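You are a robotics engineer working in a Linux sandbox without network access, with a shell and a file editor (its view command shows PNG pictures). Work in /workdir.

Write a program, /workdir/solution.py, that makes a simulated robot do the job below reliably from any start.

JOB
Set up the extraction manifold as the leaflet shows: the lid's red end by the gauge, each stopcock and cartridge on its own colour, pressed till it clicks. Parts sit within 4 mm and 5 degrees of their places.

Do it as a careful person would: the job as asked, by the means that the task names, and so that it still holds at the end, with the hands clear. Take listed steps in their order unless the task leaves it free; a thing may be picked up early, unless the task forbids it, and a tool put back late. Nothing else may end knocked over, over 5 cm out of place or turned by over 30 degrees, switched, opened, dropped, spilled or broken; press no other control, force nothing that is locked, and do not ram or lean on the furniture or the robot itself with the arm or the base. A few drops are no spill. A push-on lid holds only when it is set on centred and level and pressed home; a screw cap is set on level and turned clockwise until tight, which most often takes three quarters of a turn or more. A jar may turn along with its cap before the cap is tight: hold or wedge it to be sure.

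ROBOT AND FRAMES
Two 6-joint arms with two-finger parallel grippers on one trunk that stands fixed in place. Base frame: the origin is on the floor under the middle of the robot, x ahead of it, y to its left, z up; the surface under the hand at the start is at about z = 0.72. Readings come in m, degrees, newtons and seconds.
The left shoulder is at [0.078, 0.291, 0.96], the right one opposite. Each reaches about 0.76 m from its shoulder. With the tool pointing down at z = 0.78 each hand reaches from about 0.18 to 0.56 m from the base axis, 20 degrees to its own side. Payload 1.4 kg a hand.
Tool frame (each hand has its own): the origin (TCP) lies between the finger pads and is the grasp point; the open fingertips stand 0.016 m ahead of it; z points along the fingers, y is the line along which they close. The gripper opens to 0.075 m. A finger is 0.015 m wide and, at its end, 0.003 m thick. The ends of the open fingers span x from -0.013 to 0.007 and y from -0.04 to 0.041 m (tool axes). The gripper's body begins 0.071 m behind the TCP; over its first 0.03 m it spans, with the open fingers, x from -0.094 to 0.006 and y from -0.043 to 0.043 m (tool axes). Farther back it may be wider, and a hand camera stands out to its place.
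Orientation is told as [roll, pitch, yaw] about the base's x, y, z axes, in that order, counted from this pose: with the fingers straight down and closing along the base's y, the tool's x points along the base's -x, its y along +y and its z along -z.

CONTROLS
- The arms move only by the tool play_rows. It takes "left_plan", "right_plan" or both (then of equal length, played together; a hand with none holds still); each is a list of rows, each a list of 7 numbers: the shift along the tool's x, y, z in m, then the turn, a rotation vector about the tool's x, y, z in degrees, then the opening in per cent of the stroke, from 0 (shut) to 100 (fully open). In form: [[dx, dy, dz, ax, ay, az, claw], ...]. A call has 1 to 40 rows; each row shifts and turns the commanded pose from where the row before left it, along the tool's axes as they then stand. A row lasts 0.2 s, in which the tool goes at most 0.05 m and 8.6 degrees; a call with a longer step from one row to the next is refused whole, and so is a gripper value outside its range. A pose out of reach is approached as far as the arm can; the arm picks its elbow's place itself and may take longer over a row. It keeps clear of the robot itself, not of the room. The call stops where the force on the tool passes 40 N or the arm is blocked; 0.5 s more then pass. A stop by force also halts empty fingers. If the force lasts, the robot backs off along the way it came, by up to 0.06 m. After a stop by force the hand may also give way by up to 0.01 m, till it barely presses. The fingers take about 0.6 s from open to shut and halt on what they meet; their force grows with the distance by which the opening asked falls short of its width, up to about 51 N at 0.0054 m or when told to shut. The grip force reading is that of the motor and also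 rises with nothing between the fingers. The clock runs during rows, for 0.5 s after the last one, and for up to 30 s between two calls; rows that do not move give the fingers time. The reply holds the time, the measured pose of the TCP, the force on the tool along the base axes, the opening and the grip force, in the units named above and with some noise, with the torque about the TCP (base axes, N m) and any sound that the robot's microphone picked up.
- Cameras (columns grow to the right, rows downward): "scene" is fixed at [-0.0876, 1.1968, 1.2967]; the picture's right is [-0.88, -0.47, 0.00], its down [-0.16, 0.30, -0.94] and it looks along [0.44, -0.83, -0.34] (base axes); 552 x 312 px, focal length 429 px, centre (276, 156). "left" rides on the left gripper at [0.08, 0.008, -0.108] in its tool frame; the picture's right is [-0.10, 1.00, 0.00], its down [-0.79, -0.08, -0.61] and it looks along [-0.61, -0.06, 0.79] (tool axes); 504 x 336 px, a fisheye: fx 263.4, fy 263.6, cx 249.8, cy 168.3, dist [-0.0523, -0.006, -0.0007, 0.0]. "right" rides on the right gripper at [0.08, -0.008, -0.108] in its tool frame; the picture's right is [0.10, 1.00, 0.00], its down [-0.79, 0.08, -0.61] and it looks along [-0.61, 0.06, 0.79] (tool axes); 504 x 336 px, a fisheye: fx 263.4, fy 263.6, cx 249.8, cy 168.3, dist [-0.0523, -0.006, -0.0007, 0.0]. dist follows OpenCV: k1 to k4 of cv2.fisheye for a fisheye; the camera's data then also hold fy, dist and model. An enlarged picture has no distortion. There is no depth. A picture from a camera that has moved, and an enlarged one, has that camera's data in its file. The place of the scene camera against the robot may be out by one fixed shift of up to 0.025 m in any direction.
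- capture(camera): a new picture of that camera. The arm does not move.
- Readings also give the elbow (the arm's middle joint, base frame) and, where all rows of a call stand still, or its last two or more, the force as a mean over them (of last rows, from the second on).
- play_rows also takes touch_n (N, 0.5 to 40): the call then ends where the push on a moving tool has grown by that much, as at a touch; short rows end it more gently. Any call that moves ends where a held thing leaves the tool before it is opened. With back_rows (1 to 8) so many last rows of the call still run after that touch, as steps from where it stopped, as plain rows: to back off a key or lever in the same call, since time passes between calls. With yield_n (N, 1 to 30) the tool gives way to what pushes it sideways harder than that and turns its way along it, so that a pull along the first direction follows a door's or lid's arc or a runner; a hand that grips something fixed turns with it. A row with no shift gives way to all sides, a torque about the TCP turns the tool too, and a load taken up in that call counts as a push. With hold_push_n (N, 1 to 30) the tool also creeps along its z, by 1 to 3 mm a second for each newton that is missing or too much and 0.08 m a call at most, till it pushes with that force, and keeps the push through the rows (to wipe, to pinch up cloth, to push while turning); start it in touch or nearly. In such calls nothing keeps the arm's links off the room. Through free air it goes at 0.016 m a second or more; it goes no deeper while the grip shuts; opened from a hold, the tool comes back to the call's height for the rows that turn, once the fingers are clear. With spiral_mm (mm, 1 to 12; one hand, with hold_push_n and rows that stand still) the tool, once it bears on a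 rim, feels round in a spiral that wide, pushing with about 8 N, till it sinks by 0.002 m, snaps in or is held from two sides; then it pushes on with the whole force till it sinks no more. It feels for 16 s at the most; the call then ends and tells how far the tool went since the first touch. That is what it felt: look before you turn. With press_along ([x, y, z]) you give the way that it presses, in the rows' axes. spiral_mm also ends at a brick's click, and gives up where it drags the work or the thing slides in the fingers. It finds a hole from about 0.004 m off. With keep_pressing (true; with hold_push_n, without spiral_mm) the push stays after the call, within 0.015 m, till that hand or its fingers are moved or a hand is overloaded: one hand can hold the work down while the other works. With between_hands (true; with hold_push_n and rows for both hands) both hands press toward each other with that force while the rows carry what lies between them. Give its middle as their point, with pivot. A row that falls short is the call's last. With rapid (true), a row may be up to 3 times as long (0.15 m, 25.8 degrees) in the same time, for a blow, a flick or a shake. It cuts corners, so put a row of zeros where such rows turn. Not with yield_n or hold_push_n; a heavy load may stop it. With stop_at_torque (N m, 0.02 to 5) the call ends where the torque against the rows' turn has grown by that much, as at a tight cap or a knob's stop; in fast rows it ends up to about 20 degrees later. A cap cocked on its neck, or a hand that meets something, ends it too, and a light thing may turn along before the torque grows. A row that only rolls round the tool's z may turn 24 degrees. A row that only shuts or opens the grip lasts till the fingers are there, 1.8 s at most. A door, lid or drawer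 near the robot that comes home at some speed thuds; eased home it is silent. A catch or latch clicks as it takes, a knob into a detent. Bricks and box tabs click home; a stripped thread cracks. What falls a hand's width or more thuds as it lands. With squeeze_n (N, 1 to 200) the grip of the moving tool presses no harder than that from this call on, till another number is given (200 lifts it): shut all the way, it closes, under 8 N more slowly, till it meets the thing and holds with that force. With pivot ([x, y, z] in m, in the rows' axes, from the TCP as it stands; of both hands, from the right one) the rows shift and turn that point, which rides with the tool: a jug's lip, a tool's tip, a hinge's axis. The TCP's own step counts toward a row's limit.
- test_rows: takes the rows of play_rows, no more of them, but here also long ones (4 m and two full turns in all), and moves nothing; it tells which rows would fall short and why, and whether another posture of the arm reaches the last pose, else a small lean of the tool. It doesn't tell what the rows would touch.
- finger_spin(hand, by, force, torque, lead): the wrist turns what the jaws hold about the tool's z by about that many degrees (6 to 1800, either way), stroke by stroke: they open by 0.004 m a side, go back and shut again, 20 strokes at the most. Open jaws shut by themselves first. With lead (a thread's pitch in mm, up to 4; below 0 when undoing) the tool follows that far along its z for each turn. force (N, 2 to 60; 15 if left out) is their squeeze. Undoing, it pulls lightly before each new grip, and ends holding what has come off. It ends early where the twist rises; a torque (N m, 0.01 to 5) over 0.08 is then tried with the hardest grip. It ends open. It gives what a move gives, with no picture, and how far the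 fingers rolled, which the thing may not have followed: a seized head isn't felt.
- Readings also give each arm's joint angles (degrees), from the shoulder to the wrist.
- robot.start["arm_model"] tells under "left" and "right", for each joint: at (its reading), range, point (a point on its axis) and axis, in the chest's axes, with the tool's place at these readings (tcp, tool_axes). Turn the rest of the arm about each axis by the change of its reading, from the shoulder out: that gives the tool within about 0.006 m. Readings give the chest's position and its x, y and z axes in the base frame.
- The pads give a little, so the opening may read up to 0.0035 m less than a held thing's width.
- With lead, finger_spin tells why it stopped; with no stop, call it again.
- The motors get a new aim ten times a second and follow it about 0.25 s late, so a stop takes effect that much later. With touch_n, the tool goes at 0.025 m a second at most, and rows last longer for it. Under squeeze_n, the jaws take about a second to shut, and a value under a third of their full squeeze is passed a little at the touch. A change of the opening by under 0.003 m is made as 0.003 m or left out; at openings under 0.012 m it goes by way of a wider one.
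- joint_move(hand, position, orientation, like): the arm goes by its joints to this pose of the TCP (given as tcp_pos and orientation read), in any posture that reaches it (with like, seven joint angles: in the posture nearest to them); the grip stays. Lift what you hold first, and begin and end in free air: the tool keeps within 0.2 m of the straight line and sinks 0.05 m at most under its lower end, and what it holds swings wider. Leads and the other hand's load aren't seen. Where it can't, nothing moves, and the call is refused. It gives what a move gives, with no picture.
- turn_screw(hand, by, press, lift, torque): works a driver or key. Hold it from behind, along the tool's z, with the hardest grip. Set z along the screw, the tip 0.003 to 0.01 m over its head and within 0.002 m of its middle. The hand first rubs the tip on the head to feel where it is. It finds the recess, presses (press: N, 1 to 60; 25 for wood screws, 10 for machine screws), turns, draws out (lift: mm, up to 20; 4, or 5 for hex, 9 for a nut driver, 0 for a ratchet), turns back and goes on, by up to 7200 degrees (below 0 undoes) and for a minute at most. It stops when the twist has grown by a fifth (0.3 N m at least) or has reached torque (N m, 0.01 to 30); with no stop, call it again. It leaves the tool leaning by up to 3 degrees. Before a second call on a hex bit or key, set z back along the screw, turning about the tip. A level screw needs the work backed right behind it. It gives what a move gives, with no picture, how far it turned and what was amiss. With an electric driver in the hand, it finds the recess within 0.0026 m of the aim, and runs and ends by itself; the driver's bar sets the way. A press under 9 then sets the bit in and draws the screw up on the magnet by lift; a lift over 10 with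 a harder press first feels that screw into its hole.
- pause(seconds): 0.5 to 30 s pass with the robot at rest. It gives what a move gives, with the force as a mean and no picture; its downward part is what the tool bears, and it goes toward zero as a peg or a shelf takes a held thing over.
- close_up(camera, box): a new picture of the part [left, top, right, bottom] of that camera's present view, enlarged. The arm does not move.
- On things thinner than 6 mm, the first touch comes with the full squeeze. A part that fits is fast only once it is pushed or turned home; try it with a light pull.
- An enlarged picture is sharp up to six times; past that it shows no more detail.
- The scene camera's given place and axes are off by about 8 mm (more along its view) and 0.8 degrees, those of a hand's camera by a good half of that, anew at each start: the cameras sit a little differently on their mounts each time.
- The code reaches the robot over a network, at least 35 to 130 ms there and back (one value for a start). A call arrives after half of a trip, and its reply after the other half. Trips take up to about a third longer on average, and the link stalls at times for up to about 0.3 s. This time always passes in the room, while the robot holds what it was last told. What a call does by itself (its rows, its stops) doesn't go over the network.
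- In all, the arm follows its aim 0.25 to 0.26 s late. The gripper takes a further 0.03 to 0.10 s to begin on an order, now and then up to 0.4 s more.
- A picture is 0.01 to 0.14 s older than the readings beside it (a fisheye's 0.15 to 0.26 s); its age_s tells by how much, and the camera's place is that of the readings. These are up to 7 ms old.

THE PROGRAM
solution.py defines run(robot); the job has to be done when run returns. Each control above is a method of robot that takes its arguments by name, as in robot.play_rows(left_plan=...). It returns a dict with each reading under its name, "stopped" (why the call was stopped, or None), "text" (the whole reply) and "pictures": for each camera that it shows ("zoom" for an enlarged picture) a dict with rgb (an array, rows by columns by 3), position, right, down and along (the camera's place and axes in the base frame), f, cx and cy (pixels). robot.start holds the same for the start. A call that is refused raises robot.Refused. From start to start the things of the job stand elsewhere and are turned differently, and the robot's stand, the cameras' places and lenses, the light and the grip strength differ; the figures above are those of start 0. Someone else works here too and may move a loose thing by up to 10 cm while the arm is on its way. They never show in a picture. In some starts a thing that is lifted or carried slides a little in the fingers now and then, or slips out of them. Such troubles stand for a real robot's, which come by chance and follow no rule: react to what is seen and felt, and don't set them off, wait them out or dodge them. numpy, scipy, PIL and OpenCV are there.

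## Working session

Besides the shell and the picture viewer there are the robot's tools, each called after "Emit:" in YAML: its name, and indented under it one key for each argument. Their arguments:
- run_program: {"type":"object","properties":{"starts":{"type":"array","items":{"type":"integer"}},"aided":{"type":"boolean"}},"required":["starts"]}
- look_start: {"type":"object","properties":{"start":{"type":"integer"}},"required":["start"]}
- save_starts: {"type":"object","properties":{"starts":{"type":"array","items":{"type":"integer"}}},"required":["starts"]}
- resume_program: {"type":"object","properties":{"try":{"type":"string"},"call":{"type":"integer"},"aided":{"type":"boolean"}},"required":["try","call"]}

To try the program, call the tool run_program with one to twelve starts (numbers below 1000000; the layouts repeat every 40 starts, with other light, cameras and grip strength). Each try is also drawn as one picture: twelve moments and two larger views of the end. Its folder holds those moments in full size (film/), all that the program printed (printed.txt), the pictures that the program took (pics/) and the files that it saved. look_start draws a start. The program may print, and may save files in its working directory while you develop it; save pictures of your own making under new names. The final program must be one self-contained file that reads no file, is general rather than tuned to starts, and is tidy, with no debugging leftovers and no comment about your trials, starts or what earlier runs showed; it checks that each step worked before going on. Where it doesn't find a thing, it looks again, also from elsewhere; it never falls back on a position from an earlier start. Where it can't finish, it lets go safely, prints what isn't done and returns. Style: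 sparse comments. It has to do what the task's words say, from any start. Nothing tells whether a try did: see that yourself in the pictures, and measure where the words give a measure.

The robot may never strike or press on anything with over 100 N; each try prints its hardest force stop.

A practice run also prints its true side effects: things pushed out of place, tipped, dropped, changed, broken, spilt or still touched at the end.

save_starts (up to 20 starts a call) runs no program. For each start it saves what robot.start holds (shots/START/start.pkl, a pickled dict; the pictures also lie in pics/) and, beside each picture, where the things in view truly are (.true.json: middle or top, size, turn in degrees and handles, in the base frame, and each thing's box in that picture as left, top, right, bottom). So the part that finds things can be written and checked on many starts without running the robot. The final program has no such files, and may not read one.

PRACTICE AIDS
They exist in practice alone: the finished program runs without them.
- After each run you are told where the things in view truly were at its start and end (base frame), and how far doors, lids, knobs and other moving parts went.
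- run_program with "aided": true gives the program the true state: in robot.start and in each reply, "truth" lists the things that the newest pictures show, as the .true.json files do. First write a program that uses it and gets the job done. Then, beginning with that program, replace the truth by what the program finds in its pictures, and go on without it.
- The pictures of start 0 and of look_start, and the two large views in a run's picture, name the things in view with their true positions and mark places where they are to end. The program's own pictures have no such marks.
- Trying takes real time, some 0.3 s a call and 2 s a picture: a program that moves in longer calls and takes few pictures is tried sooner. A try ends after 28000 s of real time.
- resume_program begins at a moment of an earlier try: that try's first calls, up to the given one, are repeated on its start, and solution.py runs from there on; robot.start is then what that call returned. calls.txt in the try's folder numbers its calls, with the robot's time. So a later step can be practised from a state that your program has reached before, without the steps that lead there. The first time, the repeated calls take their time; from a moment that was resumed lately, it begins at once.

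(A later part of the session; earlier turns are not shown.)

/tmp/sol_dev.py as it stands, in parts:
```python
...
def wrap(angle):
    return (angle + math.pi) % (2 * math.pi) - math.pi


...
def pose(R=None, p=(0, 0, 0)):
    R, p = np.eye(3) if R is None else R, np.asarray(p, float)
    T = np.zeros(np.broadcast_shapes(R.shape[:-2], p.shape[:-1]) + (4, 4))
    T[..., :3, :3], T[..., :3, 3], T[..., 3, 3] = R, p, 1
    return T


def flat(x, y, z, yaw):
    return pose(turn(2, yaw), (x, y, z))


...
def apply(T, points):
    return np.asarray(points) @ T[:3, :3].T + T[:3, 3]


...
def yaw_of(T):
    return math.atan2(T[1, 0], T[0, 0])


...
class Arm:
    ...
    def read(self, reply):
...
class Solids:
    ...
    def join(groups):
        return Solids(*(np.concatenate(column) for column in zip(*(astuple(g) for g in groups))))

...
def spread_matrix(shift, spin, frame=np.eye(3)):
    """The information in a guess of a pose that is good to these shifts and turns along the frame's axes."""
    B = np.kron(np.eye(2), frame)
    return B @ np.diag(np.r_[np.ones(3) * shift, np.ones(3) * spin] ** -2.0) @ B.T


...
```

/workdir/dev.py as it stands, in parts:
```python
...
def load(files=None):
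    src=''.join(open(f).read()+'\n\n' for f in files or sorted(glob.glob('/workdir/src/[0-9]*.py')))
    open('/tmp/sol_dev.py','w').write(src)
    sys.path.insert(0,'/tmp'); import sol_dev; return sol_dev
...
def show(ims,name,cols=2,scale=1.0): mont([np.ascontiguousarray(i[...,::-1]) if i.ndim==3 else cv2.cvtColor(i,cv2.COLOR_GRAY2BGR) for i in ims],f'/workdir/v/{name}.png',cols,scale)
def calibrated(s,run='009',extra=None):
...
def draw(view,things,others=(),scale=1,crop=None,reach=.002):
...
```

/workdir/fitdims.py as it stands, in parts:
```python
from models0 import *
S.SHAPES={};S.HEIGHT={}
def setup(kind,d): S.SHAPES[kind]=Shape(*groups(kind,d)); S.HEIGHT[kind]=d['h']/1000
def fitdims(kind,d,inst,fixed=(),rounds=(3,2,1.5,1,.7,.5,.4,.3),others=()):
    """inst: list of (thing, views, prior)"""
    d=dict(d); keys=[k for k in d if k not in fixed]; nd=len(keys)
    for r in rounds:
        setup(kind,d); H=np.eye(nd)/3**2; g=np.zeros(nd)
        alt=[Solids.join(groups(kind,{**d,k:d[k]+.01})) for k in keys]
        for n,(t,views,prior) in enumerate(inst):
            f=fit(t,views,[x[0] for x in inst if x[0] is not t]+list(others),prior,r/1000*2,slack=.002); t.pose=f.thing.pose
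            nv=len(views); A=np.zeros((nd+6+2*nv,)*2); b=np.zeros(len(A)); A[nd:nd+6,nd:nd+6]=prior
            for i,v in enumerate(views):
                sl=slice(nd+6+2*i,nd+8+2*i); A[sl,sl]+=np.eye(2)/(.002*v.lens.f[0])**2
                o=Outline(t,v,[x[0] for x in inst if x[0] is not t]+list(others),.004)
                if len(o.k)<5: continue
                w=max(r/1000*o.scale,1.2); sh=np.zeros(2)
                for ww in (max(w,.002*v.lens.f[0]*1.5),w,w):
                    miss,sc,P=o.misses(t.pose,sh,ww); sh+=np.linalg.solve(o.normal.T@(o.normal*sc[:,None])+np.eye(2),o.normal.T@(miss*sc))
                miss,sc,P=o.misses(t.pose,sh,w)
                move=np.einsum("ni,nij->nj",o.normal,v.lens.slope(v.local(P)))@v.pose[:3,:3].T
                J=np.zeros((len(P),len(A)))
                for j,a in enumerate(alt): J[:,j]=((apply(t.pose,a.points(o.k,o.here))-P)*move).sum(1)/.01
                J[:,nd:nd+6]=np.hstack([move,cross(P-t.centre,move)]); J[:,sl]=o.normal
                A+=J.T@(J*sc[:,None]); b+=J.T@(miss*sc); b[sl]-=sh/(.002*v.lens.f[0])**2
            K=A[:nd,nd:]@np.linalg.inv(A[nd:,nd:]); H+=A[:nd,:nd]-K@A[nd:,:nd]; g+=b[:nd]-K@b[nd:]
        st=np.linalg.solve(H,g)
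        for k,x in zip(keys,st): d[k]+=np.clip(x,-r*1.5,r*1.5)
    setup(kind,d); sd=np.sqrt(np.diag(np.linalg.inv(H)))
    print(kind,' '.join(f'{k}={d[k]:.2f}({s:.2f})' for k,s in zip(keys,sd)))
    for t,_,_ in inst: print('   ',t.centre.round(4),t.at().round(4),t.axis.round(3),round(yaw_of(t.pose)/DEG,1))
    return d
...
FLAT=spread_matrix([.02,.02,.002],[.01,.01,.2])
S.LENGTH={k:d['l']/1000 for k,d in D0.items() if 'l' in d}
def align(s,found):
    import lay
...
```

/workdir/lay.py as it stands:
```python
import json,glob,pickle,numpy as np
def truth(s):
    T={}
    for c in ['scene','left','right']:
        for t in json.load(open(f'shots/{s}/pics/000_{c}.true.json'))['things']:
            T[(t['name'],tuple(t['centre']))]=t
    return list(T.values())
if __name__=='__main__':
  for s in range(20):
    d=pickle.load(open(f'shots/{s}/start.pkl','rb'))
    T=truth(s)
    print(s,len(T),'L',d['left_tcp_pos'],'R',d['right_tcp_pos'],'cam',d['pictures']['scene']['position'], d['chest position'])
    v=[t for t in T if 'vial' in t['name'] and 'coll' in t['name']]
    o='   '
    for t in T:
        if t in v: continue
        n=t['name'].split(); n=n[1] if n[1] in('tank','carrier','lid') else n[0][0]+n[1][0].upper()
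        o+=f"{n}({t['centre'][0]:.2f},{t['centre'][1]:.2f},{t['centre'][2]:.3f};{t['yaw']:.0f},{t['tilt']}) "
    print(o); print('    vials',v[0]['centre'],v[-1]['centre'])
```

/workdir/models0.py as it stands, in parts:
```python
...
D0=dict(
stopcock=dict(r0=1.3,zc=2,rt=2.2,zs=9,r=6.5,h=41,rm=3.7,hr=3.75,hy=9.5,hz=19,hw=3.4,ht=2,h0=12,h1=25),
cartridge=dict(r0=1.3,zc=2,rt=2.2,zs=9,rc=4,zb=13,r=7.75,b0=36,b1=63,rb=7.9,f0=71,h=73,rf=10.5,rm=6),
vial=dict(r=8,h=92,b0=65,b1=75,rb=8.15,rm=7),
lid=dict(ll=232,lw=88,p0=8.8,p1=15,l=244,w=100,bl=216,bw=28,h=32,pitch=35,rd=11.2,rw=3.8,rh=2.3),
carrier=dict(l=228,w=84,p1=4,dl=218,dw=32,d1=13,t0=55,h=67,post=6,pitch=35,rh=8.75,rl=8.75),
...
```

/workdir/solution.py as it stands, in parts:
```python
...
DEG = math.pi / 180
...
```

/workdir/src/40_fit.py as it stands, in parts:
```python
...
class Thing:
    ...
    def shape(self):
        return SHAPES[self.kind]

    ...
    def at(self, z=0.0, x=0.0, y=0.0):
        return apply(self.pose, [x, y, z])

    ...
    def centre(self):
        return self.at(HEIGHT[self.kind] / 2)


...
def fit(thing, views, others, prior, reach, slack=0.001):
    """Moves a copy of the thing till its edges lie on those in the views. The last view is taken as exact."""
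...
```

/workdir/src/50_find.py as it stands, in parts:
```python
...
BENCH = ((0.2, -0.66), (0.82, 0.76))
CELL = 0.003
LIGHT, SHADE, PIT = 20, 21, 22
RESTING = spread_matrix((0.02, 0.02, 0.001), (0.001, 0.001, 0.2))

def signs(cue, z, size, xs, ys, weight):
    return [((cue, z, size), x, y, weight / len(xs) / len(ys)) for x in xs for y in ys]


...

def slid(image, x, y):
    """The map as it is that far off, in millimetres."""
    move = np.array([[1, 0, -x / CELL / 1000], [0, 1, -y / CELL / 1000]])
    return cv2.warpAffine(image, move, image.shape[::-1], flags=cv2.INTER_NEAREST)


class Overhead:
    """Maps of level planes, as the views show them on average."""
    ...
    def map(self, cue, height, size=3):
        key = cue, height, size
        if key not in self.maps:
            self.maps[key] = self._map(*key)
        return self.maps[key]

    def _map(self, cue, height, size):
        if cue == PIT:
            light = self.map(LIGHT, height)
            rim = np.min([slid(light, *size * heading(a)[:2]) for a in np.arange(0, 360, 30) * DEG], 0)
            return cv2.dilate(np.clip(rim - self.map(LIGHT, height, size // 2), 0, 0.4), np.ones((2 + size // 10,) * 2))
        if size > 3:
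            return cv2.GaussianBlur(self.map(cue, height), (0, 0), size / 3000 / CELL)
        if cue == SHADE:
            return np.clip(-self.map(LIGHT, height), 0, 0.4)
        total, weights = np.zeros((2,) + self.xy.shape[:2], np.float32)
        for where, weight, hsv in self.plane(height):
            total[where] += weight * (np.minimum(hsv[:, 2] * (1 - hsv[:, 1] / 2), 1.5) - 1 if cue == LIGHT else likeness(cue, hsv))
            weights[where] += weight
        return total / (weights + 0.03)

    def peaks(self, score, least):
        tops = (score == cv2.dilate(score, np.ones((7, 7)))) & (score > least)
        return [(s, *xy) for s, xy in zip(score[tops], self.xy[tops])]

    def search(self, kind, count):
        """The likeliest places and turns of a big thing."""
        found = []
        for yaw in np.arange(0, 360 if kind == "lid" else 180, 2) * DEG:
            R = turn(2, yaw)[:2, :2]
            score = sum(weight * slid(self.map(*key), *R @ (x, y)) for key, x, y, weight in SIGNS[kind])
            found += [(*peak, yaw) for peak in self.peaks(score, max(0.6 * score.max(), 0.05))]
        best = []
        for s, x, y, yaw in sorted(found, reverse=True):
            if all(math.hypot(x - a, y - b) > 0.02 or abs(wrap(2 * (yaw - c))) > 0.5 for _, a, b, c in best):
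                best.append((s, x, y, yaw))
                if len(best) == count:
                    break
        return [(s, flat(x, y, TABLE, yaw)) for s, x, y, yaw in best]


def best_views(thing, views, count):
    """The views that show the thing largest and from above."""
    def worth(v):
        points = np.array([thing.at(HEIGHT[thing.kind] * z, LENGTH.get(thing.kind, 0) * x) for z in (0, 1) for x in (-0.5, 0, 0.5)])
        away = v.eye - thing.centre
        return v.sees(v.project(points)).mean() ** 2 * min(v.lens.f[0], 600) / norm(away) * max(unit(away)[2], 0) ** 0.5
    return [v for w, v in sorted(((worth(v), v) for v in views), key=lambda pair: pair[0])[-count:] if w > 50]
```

```bash
cd /workdir && python3 - <<'EOF'
import re
s=open('src/50_find.py').read()
a=s.index('def signs('); b=s.index('def slid(')
s=s[:a]+'''def signs(cue, z, size, xs, ys=(0,), weight=1.0):
    return [((cue, z, size), x, y, weight / len(xs) / len(ys)) for x in xs for y in ys]


def slab(cue, z, length, width):
    """A patch that stands out on all sides."""
    along = row(length / 6)
    return (signs(cue, z, 15, along, (-width / 2 + 10, width / 2 - 10))
            + signs(cue, z, 9, along, (-width / 2 - 12, width / 2 + 12), -0.7)
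            + signs(cue, z, 9, (-length / 2 - 12, length / 2 + 12), weight=-0.3))


# What gives each big thing away from above: its body, and its spots. A sign is a cue at a height and
# of a size, its place on the thing and its weight.
SIGNS = {
    "lid": (slab(LIGHT, 15, 244, 100), [s for colour, x in enumerate(row(35)) for s in signs(colour, 32, 15, [x], weight=1 / 6)]),
    "carrier": (slab(LIGHT, 4, 228, 84), signs(PIT, 67, 14, row(35))),
    "vial rack": (slab(SHADE, 30, 240, 40), signs(PIT, 92, 14, row(40))),
    "tank": (slab(GLASS, 4, 244, 100), signs(PIT, 4, 13, (-104, 104), (-35, 35))),
    "stopcock rack": (slab(SHADE, 18, 240, 44), signs(PIT, 18, 7, row(40))),
    "cartridge rack": (slab(SHADE, 30, 240, 40), signs(PIT, 30, 13, row(40))),
}


'''+s[b:]
s=s.replace('''    def search(self, kind, count):
        """The likeliest places and turns of a big thing."""
        found = []
''','''    def search(self, kind, count, others):
        """The likeliest places and turns of a big thing, clear of the others."""
        free, found = np.ones(self.xy.shape[:2], np.float32), []
        for other in others:
            local = abs((self.xy - other.pose[:2, 3]) @ other.pose[:2, :2])
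            free[(local < np.array(EXTENT[other.kind][:2]) / 2 + EXTENT[kind][1] / 2 - 0.012).all(-1)] = 0
''')
s=s.replace('''            score = sum(weight * slid(self.map(*key), *R @ (x, y)) for key, x, y, weight in SIGNS[kind])
            found += [(*peak, yaw) for peak in self.peaks(score, max(0.6 * score.max(), 0.05))]
''','''            body, spots = (sum(weight * slid(self.map(*key), *R @ (x, y)) for key, x, y, weight in group) for group in SIGNS[kind])
            score = np.maximum(body, 0) * (spots + 0.005) * slid(free, *R @ (70, 0)) * slid(free, *R @ (-70, 0))
            found += [(*peak, yaw) for peak in self.peaks(score, max(0.6 * score.max(), 0.0005))]
''')
s=s.replace('''        points = np.array([thing.at(HEIGHT[thing.kind] * z, LENGTH.get(thing.kind, 0) * x) for z in (0, 1) for x in (-0.5, 0, 0.5)])
''','''        points = apply(thing.pose, np.array(list(product((-0.5, 0, 0.5), [0], (0, 1)))) * EXTENT[thing.kind])
''')
open('src/50_find.py','w').write(s)
s=open('src/40_fit.py').read()
s=s.replace("self.at(HEIGHT[self.kind] / 2)","self.at(EXTENT[self.kind][2] / 2)")
open('src/40_fit.py','w').write(s)
s=open('fitdims.py').read()
s=s.replace("S.SHAPES={};S.HEIGHT={}","S.SHAPES={};S.EXTENT={}").replace("S.HEIGHT[kind]=d['h']/1000","S.EXTENT[kind]=np.array([d.get('l',2*d.get('r',0)),d.get('w',2*d.get('r',0)),d['h']])/1000").replace("S.LENGTH={k:d['l']/1000 for k,d in D0.items() if 'l' in d}\n","")
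open('fitdims.py','w').write(s)
EOF
cat > t30.py <<'EOF'
from fitdims import *
import lay
C={}
for s in range(12):
    A,V,pts=calibrated(s); t0=time.process_time(); O=Overhead(V,BENCH); o=f'{s} '; th=[]
    for kind in SIGNS:
        c=O.search(kind,3,th); 
        fs=[fit(Thing(kind,T),best_views(Thing(kind,T),V,6),th,RESTING,.008,.001) for sc,T in c]
        if kind=='tank': fs+=[fit(Thing(kind,T@flat(0,0,0,np.pi)),best_views(Thing(kind,T),V,6),th,RESTING,.008,.001) for sc,T in c[:1]]
        t=fs[0].thing; th.append(t)
        o+=f"\n   {kind[:6]} "+f"({t.pose[0,3]:.3f},{t.pose[1,3]:.3f},{t.pose[2,3]:.3f},{yaw_of(t.pose)/DEG:.0f}) "+'/'.join(f"{sc*100:.1f}" for sc,T in c)+'  '+'/'.join(f"{f.quality:.2f}" for f in fs) if kind not in('lid','carrier') else ''
    T={t['name'].split()[1]:t for t in lay.truth(s)}
    print(o,round(time.process_time()-t0,1),[(T[k]['centre'][:2],T[k]['yaw']) for k in('tank',)])
    C[s]=[(t.kind,t.pose) for t in th]
pickle.dump(C,open('/tmp/big.pkl','wb'))
EOF
python3 t30.py
```

```text
0 
   vial r (0.330,0.348,0.719,101) 5.7/4.3/3.9  0.57/0.51/0.47
   tank (0.518,0.136,0.720,5) 1.4/1.1/1.1  0.22/0.11/0.13/0.23
   stopco (0.352,-0.120,0.720,82) 0.9/0.7/0.7  0.28/0.13/0.13
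   cartri (0.471,-0.085,0.721,86) 1.9/1.5/1.3  0.25/0.20/0.24 5.9 [([0.518, 0.132], 0.0)]
1 
   vial r (0.406,0.463,0.719,72) 5.8/4.5/4.1  0.56/0.40/0.44
   tank (0.469,0.175,0.720,-1) 1.5/1.3/1.1  0.43/0.13/0.14/0.48
   stopco (0.407,-0.078,0.720,153) 0.9/0.8/0.7  0.16/0.13/0.14
   cartri (0.479,-0.106,0.721,82) 1.8/1.3/1.2  0.21/0.16/0.19 5.7 [([0.473, 0.193], -180.0)]
2 
   vial r (0.396,0.373,0.721,120) 6.1/3.6/2.8  0.51/0.44/0.26
   tank (0.418,0.141,0.719,139) 1.2/1.1/1.0  0.10/0.12/0.10/0.10
   stopco (0.366,-0.124,0.720,90) 1.2/1.0/0.8  0.63/0.54/0.46
   cartri (0.480,-0.146,0.721,80) 1.5/1.4/1.4  0.31/0.28/0.21 5.8 [([0.429, 0.156], 175.0)]
3 
   vial r (0.429,0.546,0.719,85) 4.7/3.3/3.2  0.63/0.52/0.44
   tank (0.437,0.228,0.716,159) 1.8/1.4/0.9  0.37/0.26/0.11/0.31
   stopco (0.390,-0.098,0.722,148) 1.3/1.2/1.1  0.16/0.16/0.22
   cartri (0.464,-0.018,0.720,98) 2.0/1.2/1.2  0.23/0.32/0.16 5.8 [([0.44, 0.241], 162.0)]
4 
   vial r (0.377,0.402,0.719,73) 5.4/4.4/3.8  0.55/0.46/0.46
   tank (0.378,0.115,0.720,66) 1.4/1.3/1.3  0.09/0.10/0.22/0.08
   stopco (0.409,-0.065,0.721,31) 1.0/0.9/0.8  0.12/0.14/0.13
   cartri (0.452,-0.182,0.722,89) 1.4/1.3/1.3  0.38/0.16/0.16 5.7 [([0.474, 0.153], 177.0)]
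5 
   vial r (0.437,0.407,0.720,74) 5.0/3.9/3.0  0.49/0.48/0.47
   tank (0.473,0.209,0.721,19) 1.5/1.2/1.2  0.12/0.33/0.24/0.13
   stopco (0.395,-0.016,0.721,8) 0.8/0.7/0.7  0.17/0.16/0.15
   cartri (0.429,-0.064,0.720,27) 1.5/1.4/1.1  0.16/0.16/0.23 5.9 [([0.471, 0.17], -10.0)]
6 
   vial r (0.405,0.342,0.720,102) 5.6/3.6/3.5  0.55/0.46/0.40
   tank (0.538,0.102,0.719,90) 3.9/1.5/1.5  0.54/0.14/0.12/0.50
   stopco (0.406,-0.218,0.719,90) 1.3/1.1/1.1  0.54/0.32/0.66
   cartri (0.498,-0.143,0.720,104) 1.5/1.4/1.4  0.20/0.39/0.14 6.0 [([0.562, 0.094], 91.0)]
7 
   vial r (0.396,0.455,0.721,89) 5.8/3.6/3.6  0.58/0.48/0.47
   tank (0.381,0.730,0.720,1) 1.7/1.6/1.6  0.30/0.23/0.12/0.27
   stopco (0.352,-0.115,0.721,86) 0.9/0.9/0.8  0.33/0.58/0.53
   cartri (0.474,-0.098,0.720,87) 1.0/1.0/0.9  0.33/0.17/0.25 5.8 [([0.448, 0.201], 1.0)]
8 
   vial r (0.365,0.203,0.719,90) 5.6/3.6/3.5  0.62/0.50/0.51
   tank (0.572,-0.044,0.720,94) 3.1/1.3/1.2  0.48/0.17/0.18/0.45
   stopco (0.421,-0.265,0.720,21) 1.0/0.9/0.9  0.20/0.17/0.18
   cartri (0.497,-0.339,0.720,82) 1.4/1.1/1.0  0.42/0.18/0.42 5.9 [([0.597, -0.048], 94.0)]
9 
   vial r (0.286,0.208,0.721,88) 6.4/5.2/4.6  0.50/0.49/0.43
   tank (0.509,-0.055,0.717,92) 3.6/1.5/1.4  0.44/0.15/0.13/0.45
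   stopco (0.421,-0.366,0.720,150) 1.2/1.0/1.0  0.16/0.17/0.18
   cartri (0.414,-0.345,0.720,33) 1.6/1.6/1.6  0.17/0.15/0.17 5.6 [([0.507, -0.055], -90.0)]
10 
   vial r (0.396,0.538,0.718,79) 4.6/4.5/3.3  0.47/0.36/0.38
   tank (0.431,0.241,0.722,150) 1.1/1.0/0.9  0.13/0.26/0.13/0.13
   stopco (0.406,0.044,0.719,148) 0.6/0.6/0.6  0.19/0.23/0.16
   cartri (0.429,-0.644,0.720,-2) 1.2/1.0/1.0  0.17/0.19/0.19 5.5 [([0.452, 0.254], -173.0)]
11 
   vial r (0.370,0.456,0.720,63) 5.5/4.4/4.1  0.44/0.35/0.32
   tank (0.501,-0.610,0.720,1) 1.4/1.2/0.8  0.15/0.44/0.13/0.17
   stopco (0.369,0.095,0.720,90) 1.4/0.9/0.7  0.58/0.45/0.18
   cartri (0.468,-0.034,0.721,102) 1.3/1.2/1.1  0.27/0.20/0.28 5.8 [([0.477, 0.175], 180.0)]
```

```bash
cd /workdir && cat > t31.py <<'EOF'
from fitdims import *
out=[]
def g(m,k,o=0): return np.clip(o+m*k,0,255).astype(np.uint8).T[::-1,::-1]
for s in (4,7,10,11):
    A,V,pts=calibrated(s); O=Overhead(V,BENCH)
    out+=[g(O.map(LIGHT,4),200,128),g(O.map(GLASS,4),255),g(O.map(PIT,4,13),1500),g(O.map(LIGHT,18),200,128),g(O.map(PIT,18,7),1500),g(O.map(PIT,30,13),800)]
show(out,'d',3,1.15)
EOF
python3 t31.py
```

```text
(no output)
```

View /workdir/v/d.png

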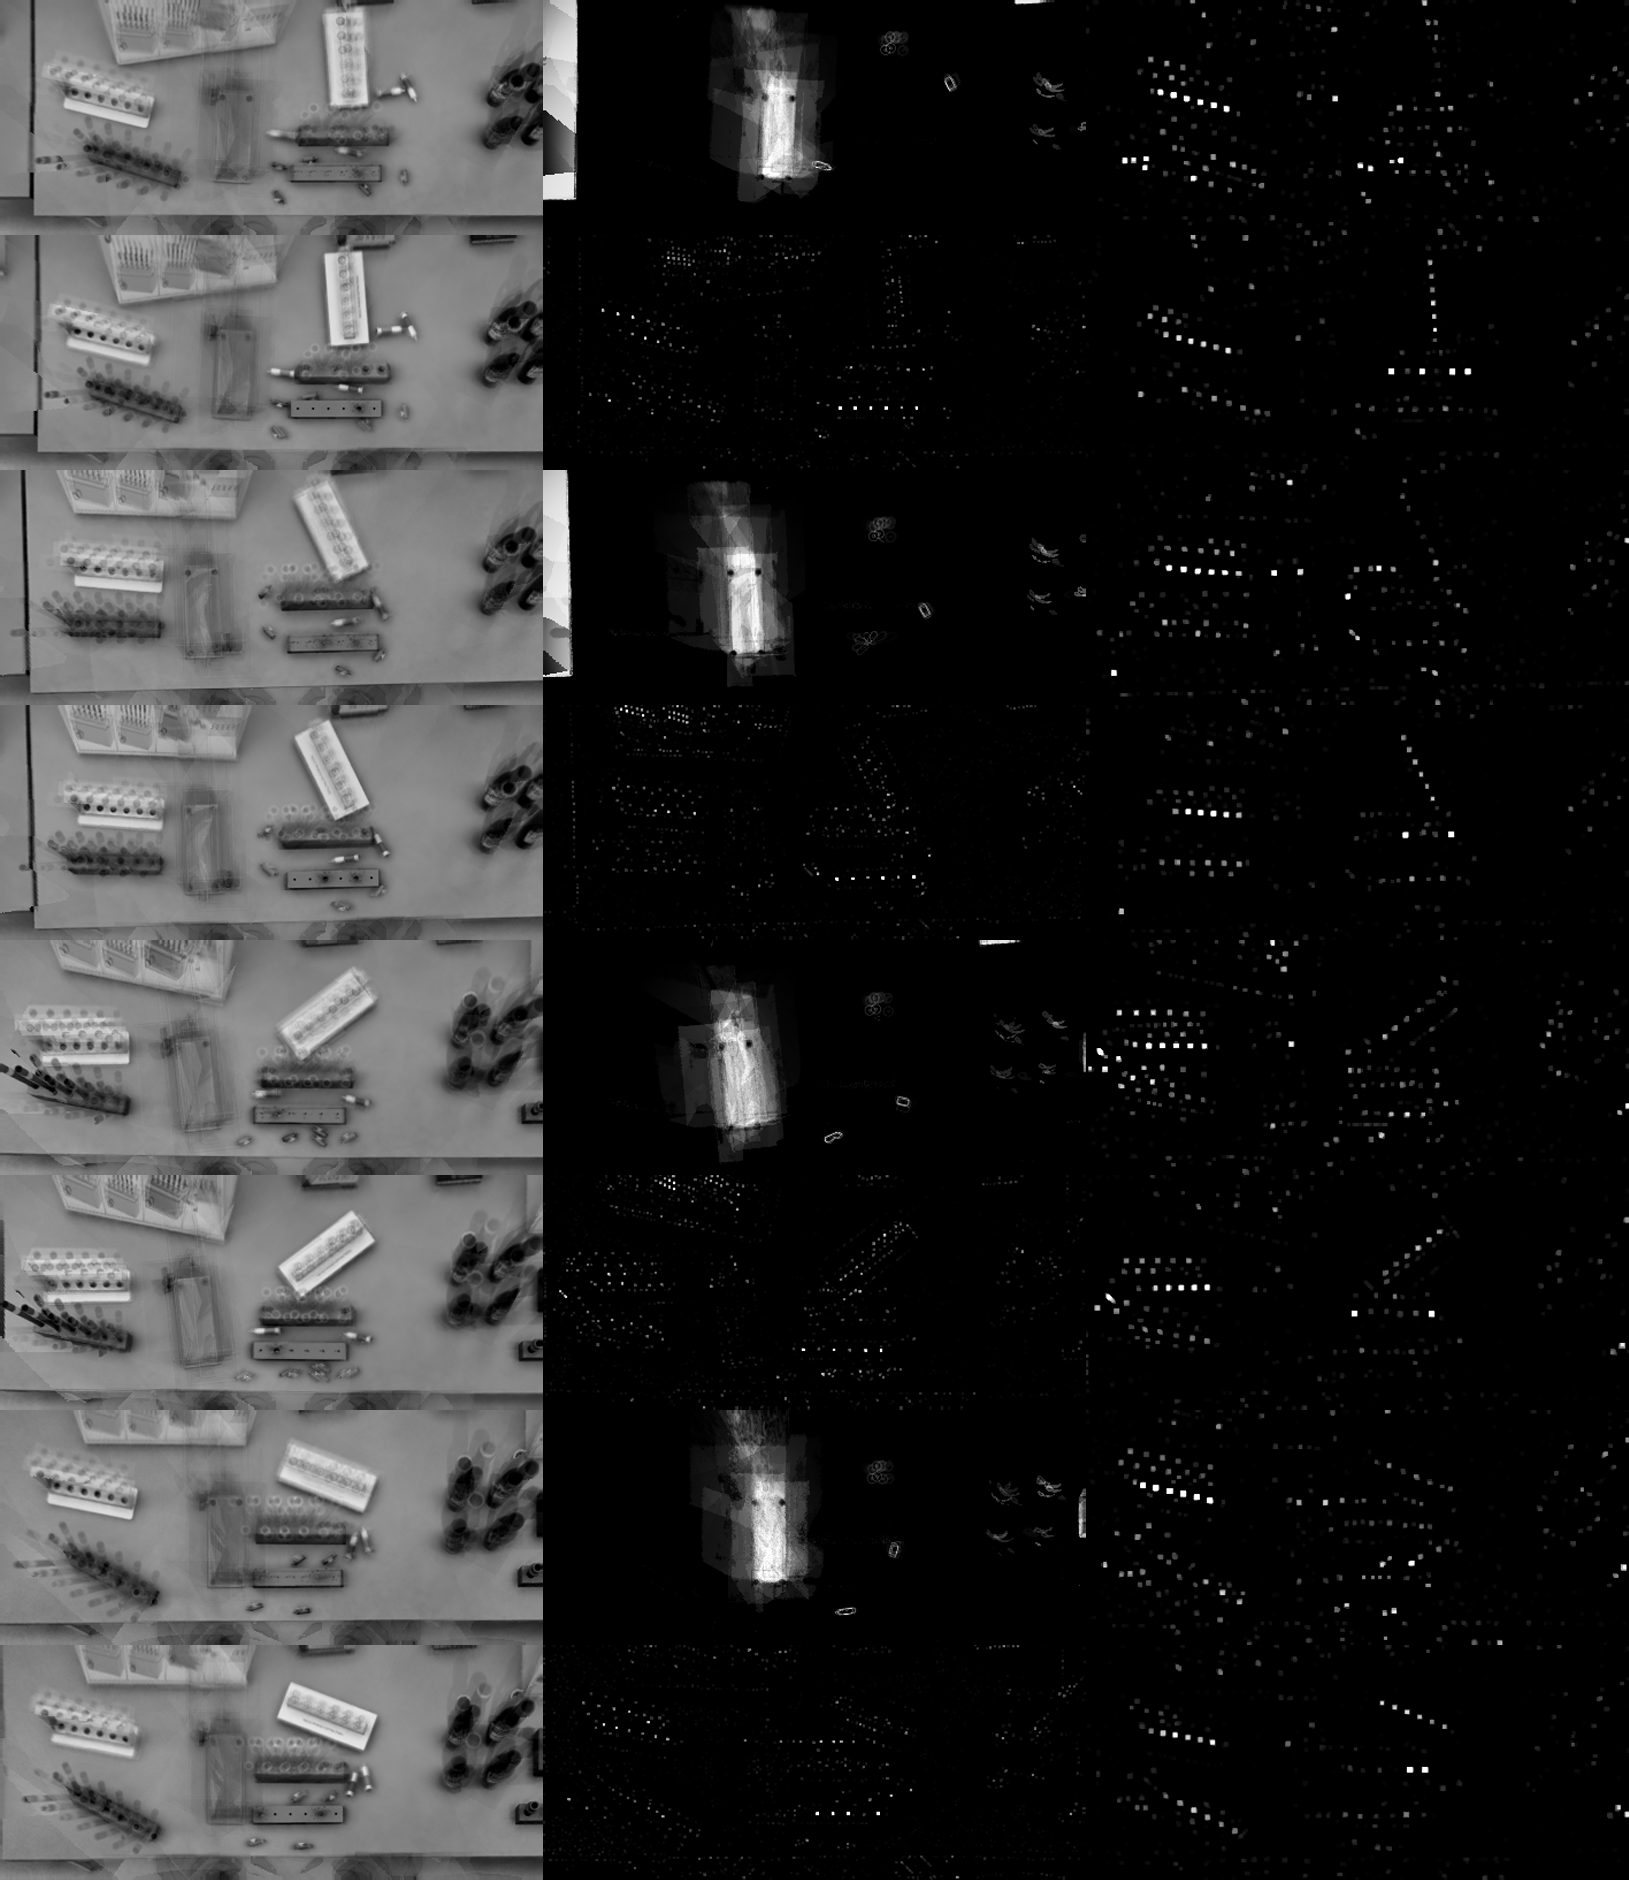

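```bash
cd /workdir && python3 - <<'EOF'
s=open('src/50_find.py').read()
a=s.index('def signs('); b=s.index('def slid(')
s=s[:a]+'''def spots(cue, z, size, xs, ys=(0,), weight=1.0):
    return [((cue, z, size), x, y, weight / len(xs) / len(ys)) for x in xs for y in ys]


# What gives each big thing away from above: its body (cue, height, weight), and its spots.
SIGNS = {
    "lid": (LIGHT, 15, 1, [s for colour, x in enumerate(row(35)) for s in spots(colour, 32, 15, [x], weight=0.3)]),
    "carrier": (LIGHT, 4, 1, spots(PIT, 67, 14, row(35), weight=2)),
    "vial rack": (SHADE, 30, 1, spots(PIT, 92, 14, row(40), weight=2)),
    "tank": (HULL, 0, 1, spots(PIT, 4, 13, (-104, 104), (-35, 35), 2)),
    "stopcock rack": (SHADE, 18, 1.5, spots(PIT, 18, 7, row(40), weight=4)),
    "cartridge rack": (SHADE, 30, 2, spots(PIT, 30, 13, row(40))),
}


'''+s[b:]
s=s.replace("LIGHT, SHADE, PIT = 20, 21, 22","LIGHT, SHADE, PIT, HULL = range(20, 24)")
s=s.replace('''        if cue == SHADE:
''','''        if cue == HULL:
            return self.map(GLASS, 4) * self.map(GLASS, 110)
        if cue == SHADE:
''')
a=s.index('            body, spots = ('); b=s.index('        best = []')
s=s[:a]+'''
            def mean(image, xs, ys):
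                return sum(slid(image, *R @ (x, y)) for x in xs for y in ys) / len(xs) / len(ys)

            sides = np.maximum(*(mean(body, along, [s * (width / 2 + 12)]) for s in (1, -1)))
            ends = mean(body, (-length / 2 - 12, length / 2 + 12), [0])
            score = weight * (mean(body, along, (12 - width / 2, width / 2 - 12)) - 0.7 * sides - 0.3 * ends)
            score += sum(share * mean(self.map(*key), [x], [y]) for key, x, y, share in marks)
            score *= mean(free, (-80, 0, 80), [0]) > 0.99
            found += [(*peak, yaw) for peak in self.peaks(score, max(0.6 * score.max(), 0.05))]
'''+s[b:]
s=s.replace('''        for other in others:
            local''','''        cue, height, weight, marks = SIGNS[kind]
        length, width = 1000 * EXTENT[kind][:2]
        body, along = self.map(cue, height, 10), row(length / 6)
        for other in others:
            local''')
s=s.replace("EXTENT[kind][1] / 2 - 0.012)","0.008)")
open('src/50_find.py','w').write(s)
EOF
python3 t30.py
```

```text
0 
   vial r (0.329,0.347,0.721,101) 94.1/79.9/79.9  0.56/0.47/0.50
   tank (0.520,0.142,0.719,1) 47.5/30.3/30.1  0.45/0.11/0.14/0.42
   stopco (0.362,-0.125,0.720,90) 131.3/109.6/108.2  0.74/0.59/0.59
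   cartri (0.229,-0.559,0.720,90) 64.3/45.9/44.0  0.18/0.12/0.29 6.9 [([0.518, 0.132], 0.0)]
1 
   vial r (0.406,0.464,0.719,72) 89.5/76.2/73.2  0.57/0.40/0.44
   tank (0.470,0.175,0.720,-1) 54.5/36.1/35.7  0.43/0.13/0.13/0.48
   stopco (0.382,-0.050,0.720,92) 123.4/105.6/104.9  0.80/0.64/0.68
   cartri (0.234,-0.563,0.720,90) 59.6/48.4/45.9  0.16/0.18/0.17 6.9 [([0.473, 0.193], -180.0)]
2 
   vial r (0.396,0.373,0.722,120) 89.6/73.9/71.8  0.51/0.44/0.42
   tank (0.418,0.143,0.717,175) 49.2/32.3/29.0  0.41/0.12/0.12/0.39
   stopco (0.366,-0.125,0.720,90) 108.7/89.2/86.7  0.65/0.54/0.51
   cartri (0.230,-0.565,0.719,90) 62.7/45.1/42.5  0.19/0.13/0.17 6.9 [([0.429, 0.156], 175.0)]
3 
   vial r (0.429,0.546,0.719,84) 88.6/72.1/71.6  0.63/0.44/0.52
   tank (0.436,0.225,0.717,161) 59.7/35.9/35.0  0.54/0.12/0.14/0.50
   stopco (0.371,-0.031,0.719,89) 138.3/118.7/117.9  0.83/0.72/0.69
   cartri (0.223,-0.568,0.720,89) 53.7/52.3/42.3  0.16/0.17/0.14 5.9 [([0.44, 0.241], 162.0)]
4 
   vial r (0.376,0.402,0.720,73) 92.6/78.5/76.3  0.55/0.46/0.46
   tank (0.454,0.144,0.716,177) 43.2/33.5/31.9  0.40/0.19/0.09/0.38
   stopco (0.357,-0.123,0.720,90) 125.6/109.2/107.0  0.79/0.66/0.61
   cartri (0.224,-0.559,0.719,90) 52.5/48.9/47.3  0.21/0.25/0.14 6.1 [([0.474, 0.153], 177.0)]
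5 
   vial r (0.437,0.408,0.720,74) 91.6/80.5/75.9  0.56/0.50/0.47
   tank (0.478,0.190,0.721,172) 49.5/31.2/30.2  0.47/0.12/0.13/0.47
   stopco (0.373,-0.116,0.721,92) 124.6/102.8/102.8  0.75/0.63/0.62
   cartri (0.250,-0.561,0.719,92) 46.9/41.1/39.4  0.22/0.20/0.14 5.9 [([0.471, 0.17], -10.0)]
6 
   vial r (0.405,0.342,0.720,102) 90.7/75.2/74.8  0.55/0.47/0.41
   tank (0.538,0.102,0.719,90) 79.5/42.5/38.5  0.54/0.19/0.15/0.50
   stopco (0.406,-0.176,0.719,90) 104.5/87.6/86.8  0.67/0.54/0.54
   cartri (0.261,-0.560,0.720,93) 49.1/47.9/44.8  0.14/0.31/0.14 5.7 [([0.562, 0.094], 91.0)]
7 
   vial r (0.395,0.455,0.722,89) 90.1/74.7/73.8  0.58/0.48/0.47
   tank (0.438,0.226,0.721,2) 55.3/33.1/31.0  0.51/0.11/0.10/0.49
   stopco (0.358,-0.115,0.721,91) 113.0/94.0/93.4  0.71/0.58/0.53
   cartri (0.232,-0.234,0.720,91) 43.1/41.8/39.4  0.25/0.28/0.21 5.9 [([0.448, 0.201], 1.0)]
8 
   vial r (0.365,0.203,0.719,90) 92.7/76.7/76.2  0.62/0.50/0.51
   tank (0.572,-0.044,0.719,94) 62.9/40.2/39.1  0.48/0.22/0.19/0.45
   stopco (0.403,-0.331,0.720,90) 116.8/109.9/97.0  0.75/0.64/0.65
   cartri (0.463,-0.319,0.720,78) 40.3/38.4/35.5  0.21/0.09/0.22 5.7 [([0.597, -0.048], 94.0)]
9 
   vial r (0.286,0.207,0.720,88) 87.6/75.8/73.7  0.54/0.49/0.43
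   tank (0.509,-0.055,0.717,92) 81.6/47.3/44.4  0.44/0.23/0.27/0.45
   stopco (0.364,-0.318,0.720,92) 128.3/100.6/99.5  0.74/0.64/0.61
   cartri (0.232,-0.562,0.720,90) 50.2/45.6/39.2  0.16/0.28/0.08 5.8 [([0.507, -0.055], -90.0)]
10 
   vial r (0.392,0.536,0.723,79) 76.2/72.7/63.5  0.54/0.39/0.43
   tank (0.432,0.240,0.718,6) 48.3/32.3/30.9  0.41/0.16/0.14/0.44
   stopco (0.353,-0.027,0.720,90) 50.6/49.1/42.7  0.74/0.60/0.53
   cartri (0.222,-0.538,0.718,90) 48.0/47.2/46.1  0.17/0.20/0.26 6.1 [([0.452, 0.254], -173.0)]
11 
   vial r (0.370,0.456,0.720,63) 95.1/81.4/79.3  0.44/0.35/0.43
   tank (0.467,0.165,0.718,0) 46.6/33.1/32.8  0.43/0.10/0.14/0.50
   stopco (0.370,-0.063,0.720,90) 101.4/96.9/84.0  0.62/0.73/0.65
   cartri (0.237,-0.565,0.719,90) 52.0/40.9/40.7  0.22/0.23/0.15 6.0 [([0.477, 0.175], 180.0)]
```

```bash
cd /workdir && python3 - <<'EOF'
s=open('src/50_find.py').read()
s=s.replace("flags=cv2.INTER_NEAREST)","flags=cv2.INTER_NEAREST, borderMode=cv2.BORDER_REPLICATE)")
s=s.replace("free, found = np.ones(self.xy.shape[:2], np.float32), []","free, found = (self.xy[..., 0] > 0.255).astype(np.float32), []")
open('src/50_find.py','w').write(s)
s=open('t30.py').read()
s=s.replace("if kind not in('lid','carrier')","if kind in('cartridge rack',)").replace("O.search(kind,3,th)","O.search(kind,4,th)").replace("t=fs[0].thing","t=max(fs,key=lambda f:f.quality).thing")
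open('t30.py','w').write(s)
EOF
python3 t30.py
```

```text
0 
   cartri (0.443,-0.088,0.721,103) 33.7/33.3/33.0/30.8  0.14/0.16/0.23/0.23 6.5 [([0.518, 0.132], 0.0)]
1 
   cartri (0.446,-0.095,0.719,98) 36.7/36.0/34.0/33.1  0.10/0.22/0.21/0.12 6.5 [([0.473, 0.193], -180.0)]
2 
   cartri (0.596,-0.657,0.720,97) 39.5/36.6/36.1/35.2  0.18/0.21/0.15/0.17 6.3 [([0.429, 0.156], 175.0)]
3 
   cartri (0.422,-0.041,0.723,89) 37.6/36.1/35.5/35.1  0.39/0.14/0.12/0.20 6.4 [([0.44, 0.241], 162.0)]
4 
   cartri (0.410,-0.143,0.723,90) 33.7/32.4/31.2/31.1  0.30/0.18/0.15/0.19 6.5 [([0.474, 0.153], 177.0)]
5 
   cartri (0.457,-0.101,0.721,104) 41.1/36.8/34.9/32.2  0.20/0.19/0.17/0.26 6.6 [([0.471, 0.17], -10.0)]
6 
   cartri (0.467,-0.168,0.721,93) 47.9/43.1/37.2/35.1  0.31/0.28/0.13/0.15 6.5 [([0.562, 0.094], 91.0)]
7 
   cartri (0.433,-0.085,0.719,88) 38.2/38.1/36.5/34.1  0.17/0.21/0.20/0.21 6.7 [([0.448, 0.201], 1.0)]
8 
   cartri (0.448,-0.366,0.721,88) 40.3/38.4/35.9/35.5  0.21/0.09/0.08/0.22 6.7 [([0.597, -0.048], 94.0)]
9 
   cartri (0.471,0.635,0.720,4) 43.6/39.5/37.4/36.0  0.09/0.06/0.10/0.08 6.7 [([0.507, -0.055], -90.0)]
10 
   cartri (0.483,0.717,0.719,-1) 36.9/36.3/36.1/35.6  0.24/0.28/0.28/0.20 6.5 [([0.452, 0.254], -173.0)]
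11 
   cartri (0.453,-0.054,0.720,95) 40.9/39.2/36.8/35.7  0.23/0.22/0.13/0.20 6.5 [([0.477, 0.175], 180.0)]
```

```bash
cd /workdir && python3 - <<'EOF'
s=open('src/50_find.py').read()
s=s.replace("LIGHT, SHADE, PIT, HULL = range(20, 24)","LIGHT, SHADE, PIT, HULL, BRIGHT = range(20, 25)")
s=s.replace('''(SHADE, 30, 2, spots(PIT, 30, 13, row(40))),''','''(SHADE, 25, 1, spots(PIT, 30, 13, row(40), weight=2) + spots(BRIGHT, 56, 8, row(40), weight=0.8)),''')
s=s.replace('''        if cue == SHADE:
''','''        if cue == BRIGHT:
            return np.max([self.map(colour, height) for colour in range(6)], 0)
        if cue == SHADE:
''')
open('src/50_find.py','w').write(s)
EOF
python3 t30.py
```

```text
0 
   cartri (0.462,-0.086,0.720,91) 73.9/65.2/62.1/57.6  0.47/0.14/0.41/0.46 7.0 [([0.518, 0.132], 0.0)]
1 
   cartri (0.475,-0.066,0.723,92) 70.7/59.4/58.8/58.4  0.46/0.38/0.22/0.40 6.2 [([0.473, 0.193], -180.0)]
2 
   cartri (0.469,-0.144,0.719,87) 74.2/63.9/63.6/62.8  0.55/0.45/0.19/0.42 6.3 [([0.429, 0.156], 175.0)]
3 
   cartri (0.465,-0.051,0.720,88) 75.3/70.9/64.6/57.9  0.55/0.45/0.45/0.23 6.2 [([0.44, 0.241], 162.0)]
4 
   cartri (0.451,-0.141,0.721,90) 74.2/62.6/62.3/60.6  0.56/0.45/0.46/0.16 5.8 [([0.474, 0.153], 177.0)]
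5 
   cartri (0.476,-0.099,0.721,92) 69.8/62.0/60.1/56.7  0.51/0.12/0.42/0.39 5.7 [([0.471, 0.17], -10.0)]
6 
   cartri (0.508,-0.182,0.721,93) 66.8/59.4/53.8/50.5  0.55/0.48/0.41/0.41 5.8 [([0.562, 0.094], 91.0)]
7 
   cartri (0.469,-0.098,0.721,91) 66.7/56.4/55.0/54.8  0.52/0.40/0.41/0.14 5.8 [([0.448, 0.201], 1.0)]
8 
   cartri (0.492,-0.338,0.723,84) 85.0/76.1/74.2/73.6  0.08/0.10/0.61/0.08 5.8 [([0.597, -0.048], 94.0)]
9 
   cartri (0.458,-0.336,0.722,92) 79.4/77.9/70.8/70.2  0.60/0.10/0.09/0.50 5.9 [([0.507, -0.055], -90.0)]
10 
   cartri (0.445,-0.047,0.723,89) 69.3/64.1/60.0/59.6  0.46/0.26/0.35/0.43 6.1 [([0.452, 0.254], -173.0)]
11 
   cartri (0.482,-0.029,0.723,90) 64.9/63.1/62.6/61.2  0.54/0.16/0.31/0.21 6.1 [([0.477, 0.175], 180.0)]
```

```bash
cd /workdir && python3 - <<'EOF'
s=open('fitdims.py').read()
s=s.replace("for n,(t,views,prior) in enumerate(inst):","for n,(t,views,prior,oth) in enumerate(inst):")
s=s.replace("[x[0] for x in inst if x[0] is not t]+list(others)","[x for x in oth if x is not t]")
s=s.replace("    for t,_,_ in inst: print(","    if verbose:\n      for t,_,_,_ in inst: print(").replace("others=()):","verbose=False):")
open('fitdims.py','w').write(s)
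EOF
cat > t32.py <<'EOF'
from fitdims import *
import lay
C=pickle.load(open('/tmp/big.pkl','rb'))
W={}
for s in (0,1,3,6,8,9):
    r=calibrated(s,extra='005' if s in(0,1,3) else None); V=r[1]; Z=r[3] if len(r)>3 else []
    th={k:Thing(k,T) for k,T in C[s]}
    ty=[t for t in lay.truth(s) if 'tank' in t['name']][0]['yaw']
    if abs(wrap(yaw_of(th['tank'].pose)-ty*DEG))>1.5: th['tank'].pose=th['tank'].pose@flat(0,0,0,np.pi)
    W[s]=(V,Z,th)
D=dict(D0)
LEVEL=spread_matrix([.02,.02,.003],[.004,.004,.2])
for kind,fx in (('lid',('ll','lw','p0')),('carrier',()),('tank',('il','iw','floor','z0')),('stopcock rack',()),('cartridge rack',()),('vial rack',())):
    inst=[(th[kind],best_views(th[kind],V,7)+best_views(th[kind],Z,4),LEVEL,list(th.values())) for V,Z,th in W.values()]
    D[kind]=fitdims(kind,D[kind],inst,fx,rounds=(3,2,1.5,1,.7,.5))
    print('   z',np.array([i[0].pose[2,3] for i in inst]).round(4))
pickle.dump((D,{s:{k:t.pose for k,t in w[2].items()} for s,w in W.items()}),open('/tmp/dims.pkl','wb'))
EOF
time python3 t32.py
```

```text
Traceback (most recent call last):
  File "/workdir/t32.py", line 6, in <module>
    r=calibrated(s,extra='005' if s in(0,1,3) else None); V=r[1]; Z=r[3] if len(r)>3 else []
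  File "/workdir/dev.py", line 23, in calibrated
    for l in pickle.load(open(f'/workdir/runs/{extra}_start{s}/log.pkl','rb')):
                         ~~~~^^^^^^^^^^^^^^^^^^^^^^^^^^^^^^^^^^^^^^^^^^^^^^^^
FileNotFoundError: [Errno 2] No such file or directory: '/workdir/runs/005_start1/log.pkl'

real	0m3.397s
user	0m3.567s
sys	0m0.367s
```

```bash
cd /workdir && sed -i 's/if s in(0,1,3) else/if s in(0,3) else/' t32.py && time python3 t32.py
```

```text
lid p1=13.11(0.11) l=242.75(0.22) w=99.28(0.12) bl=215.37(0.23) bw=27.78(0.08) h=30.01(0.12) pitch=34.87(0.04) rd=10.98(0.04) rw=3.88(0.10) rh=2.24(0.17)
   z [0.72  0.723 0.72  0.722 0.726 0.723]
carrier l=226.93(0.19) w=83.29(0.09) p1=0.14(0.10) dl=219.33(0.19) dw=31.98(0.06) d1=8.22(0.10) t0=50.64(0.15) h=62.16(0.11) post=6.83(0.12) pitch=34.92(0.04) rh=8.39(0.04) rl=8.38(0.05)
   z [0.723 0.724 0.721 0.725 0.725 0.724]
tank l=242.09(0.19) w=99.44(0.11) h=113.62(0.17) fx=104.26(0.10) fy=34.68(0.08) fr=7.76(0.05) gx=92.34(0.25) gz=56.99(0.45) gr=15.74(0.20) gt=13.91(0.21) nz=49.23(0.70) nr=4.72(0.25) nl=16.90(0.72)
   z [0.72  0.717 0.722 0.721 0.721 0.72 ]
stopcock rack l=236.03(0.16) w=43.84(0.05) h=17.73(0.12) rh=2.65(0.04)
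   z [0.718 0.719 0.72  0.719 0.721 0.721]
cartridge rack l=235.80(0.15) w=44.11(0.08) h=32.39(0.11) rh=7.69(0.04)
   z [0.719 0.721 0.719 0.72  0.722 0.72 ]
vial rack l=236.22(0.19) w=43.58(0.07) h=31.93(0.19) rh=8.83(0.04)
   z [0.719 0.719 0.716 0.719 0.72  0.721]
real	0m45.150s
user	0m45.269s
sys	0m1.570s
```

```bash
cd /workdir && cat > t33.py <<'EOF'
from fitdims import *
D,P=pickle.load(open('/tmp/dims.pkl','rb'))
for k,d in D.items(): setup(k,d)
A,V,pts,Z=calibrated(3,extra='005'); th={k:Thing(k,T) for k,T in P[3].items()}
t=th['tank']
show([draw(z,[t],th.values()) for z in Z[:4]]+[draw(v,[t],th.values(),2,504) for v in best_views(t,V,2)],'d',3,1)
EOF
python3 t33.py
```

```text
(no output)
```

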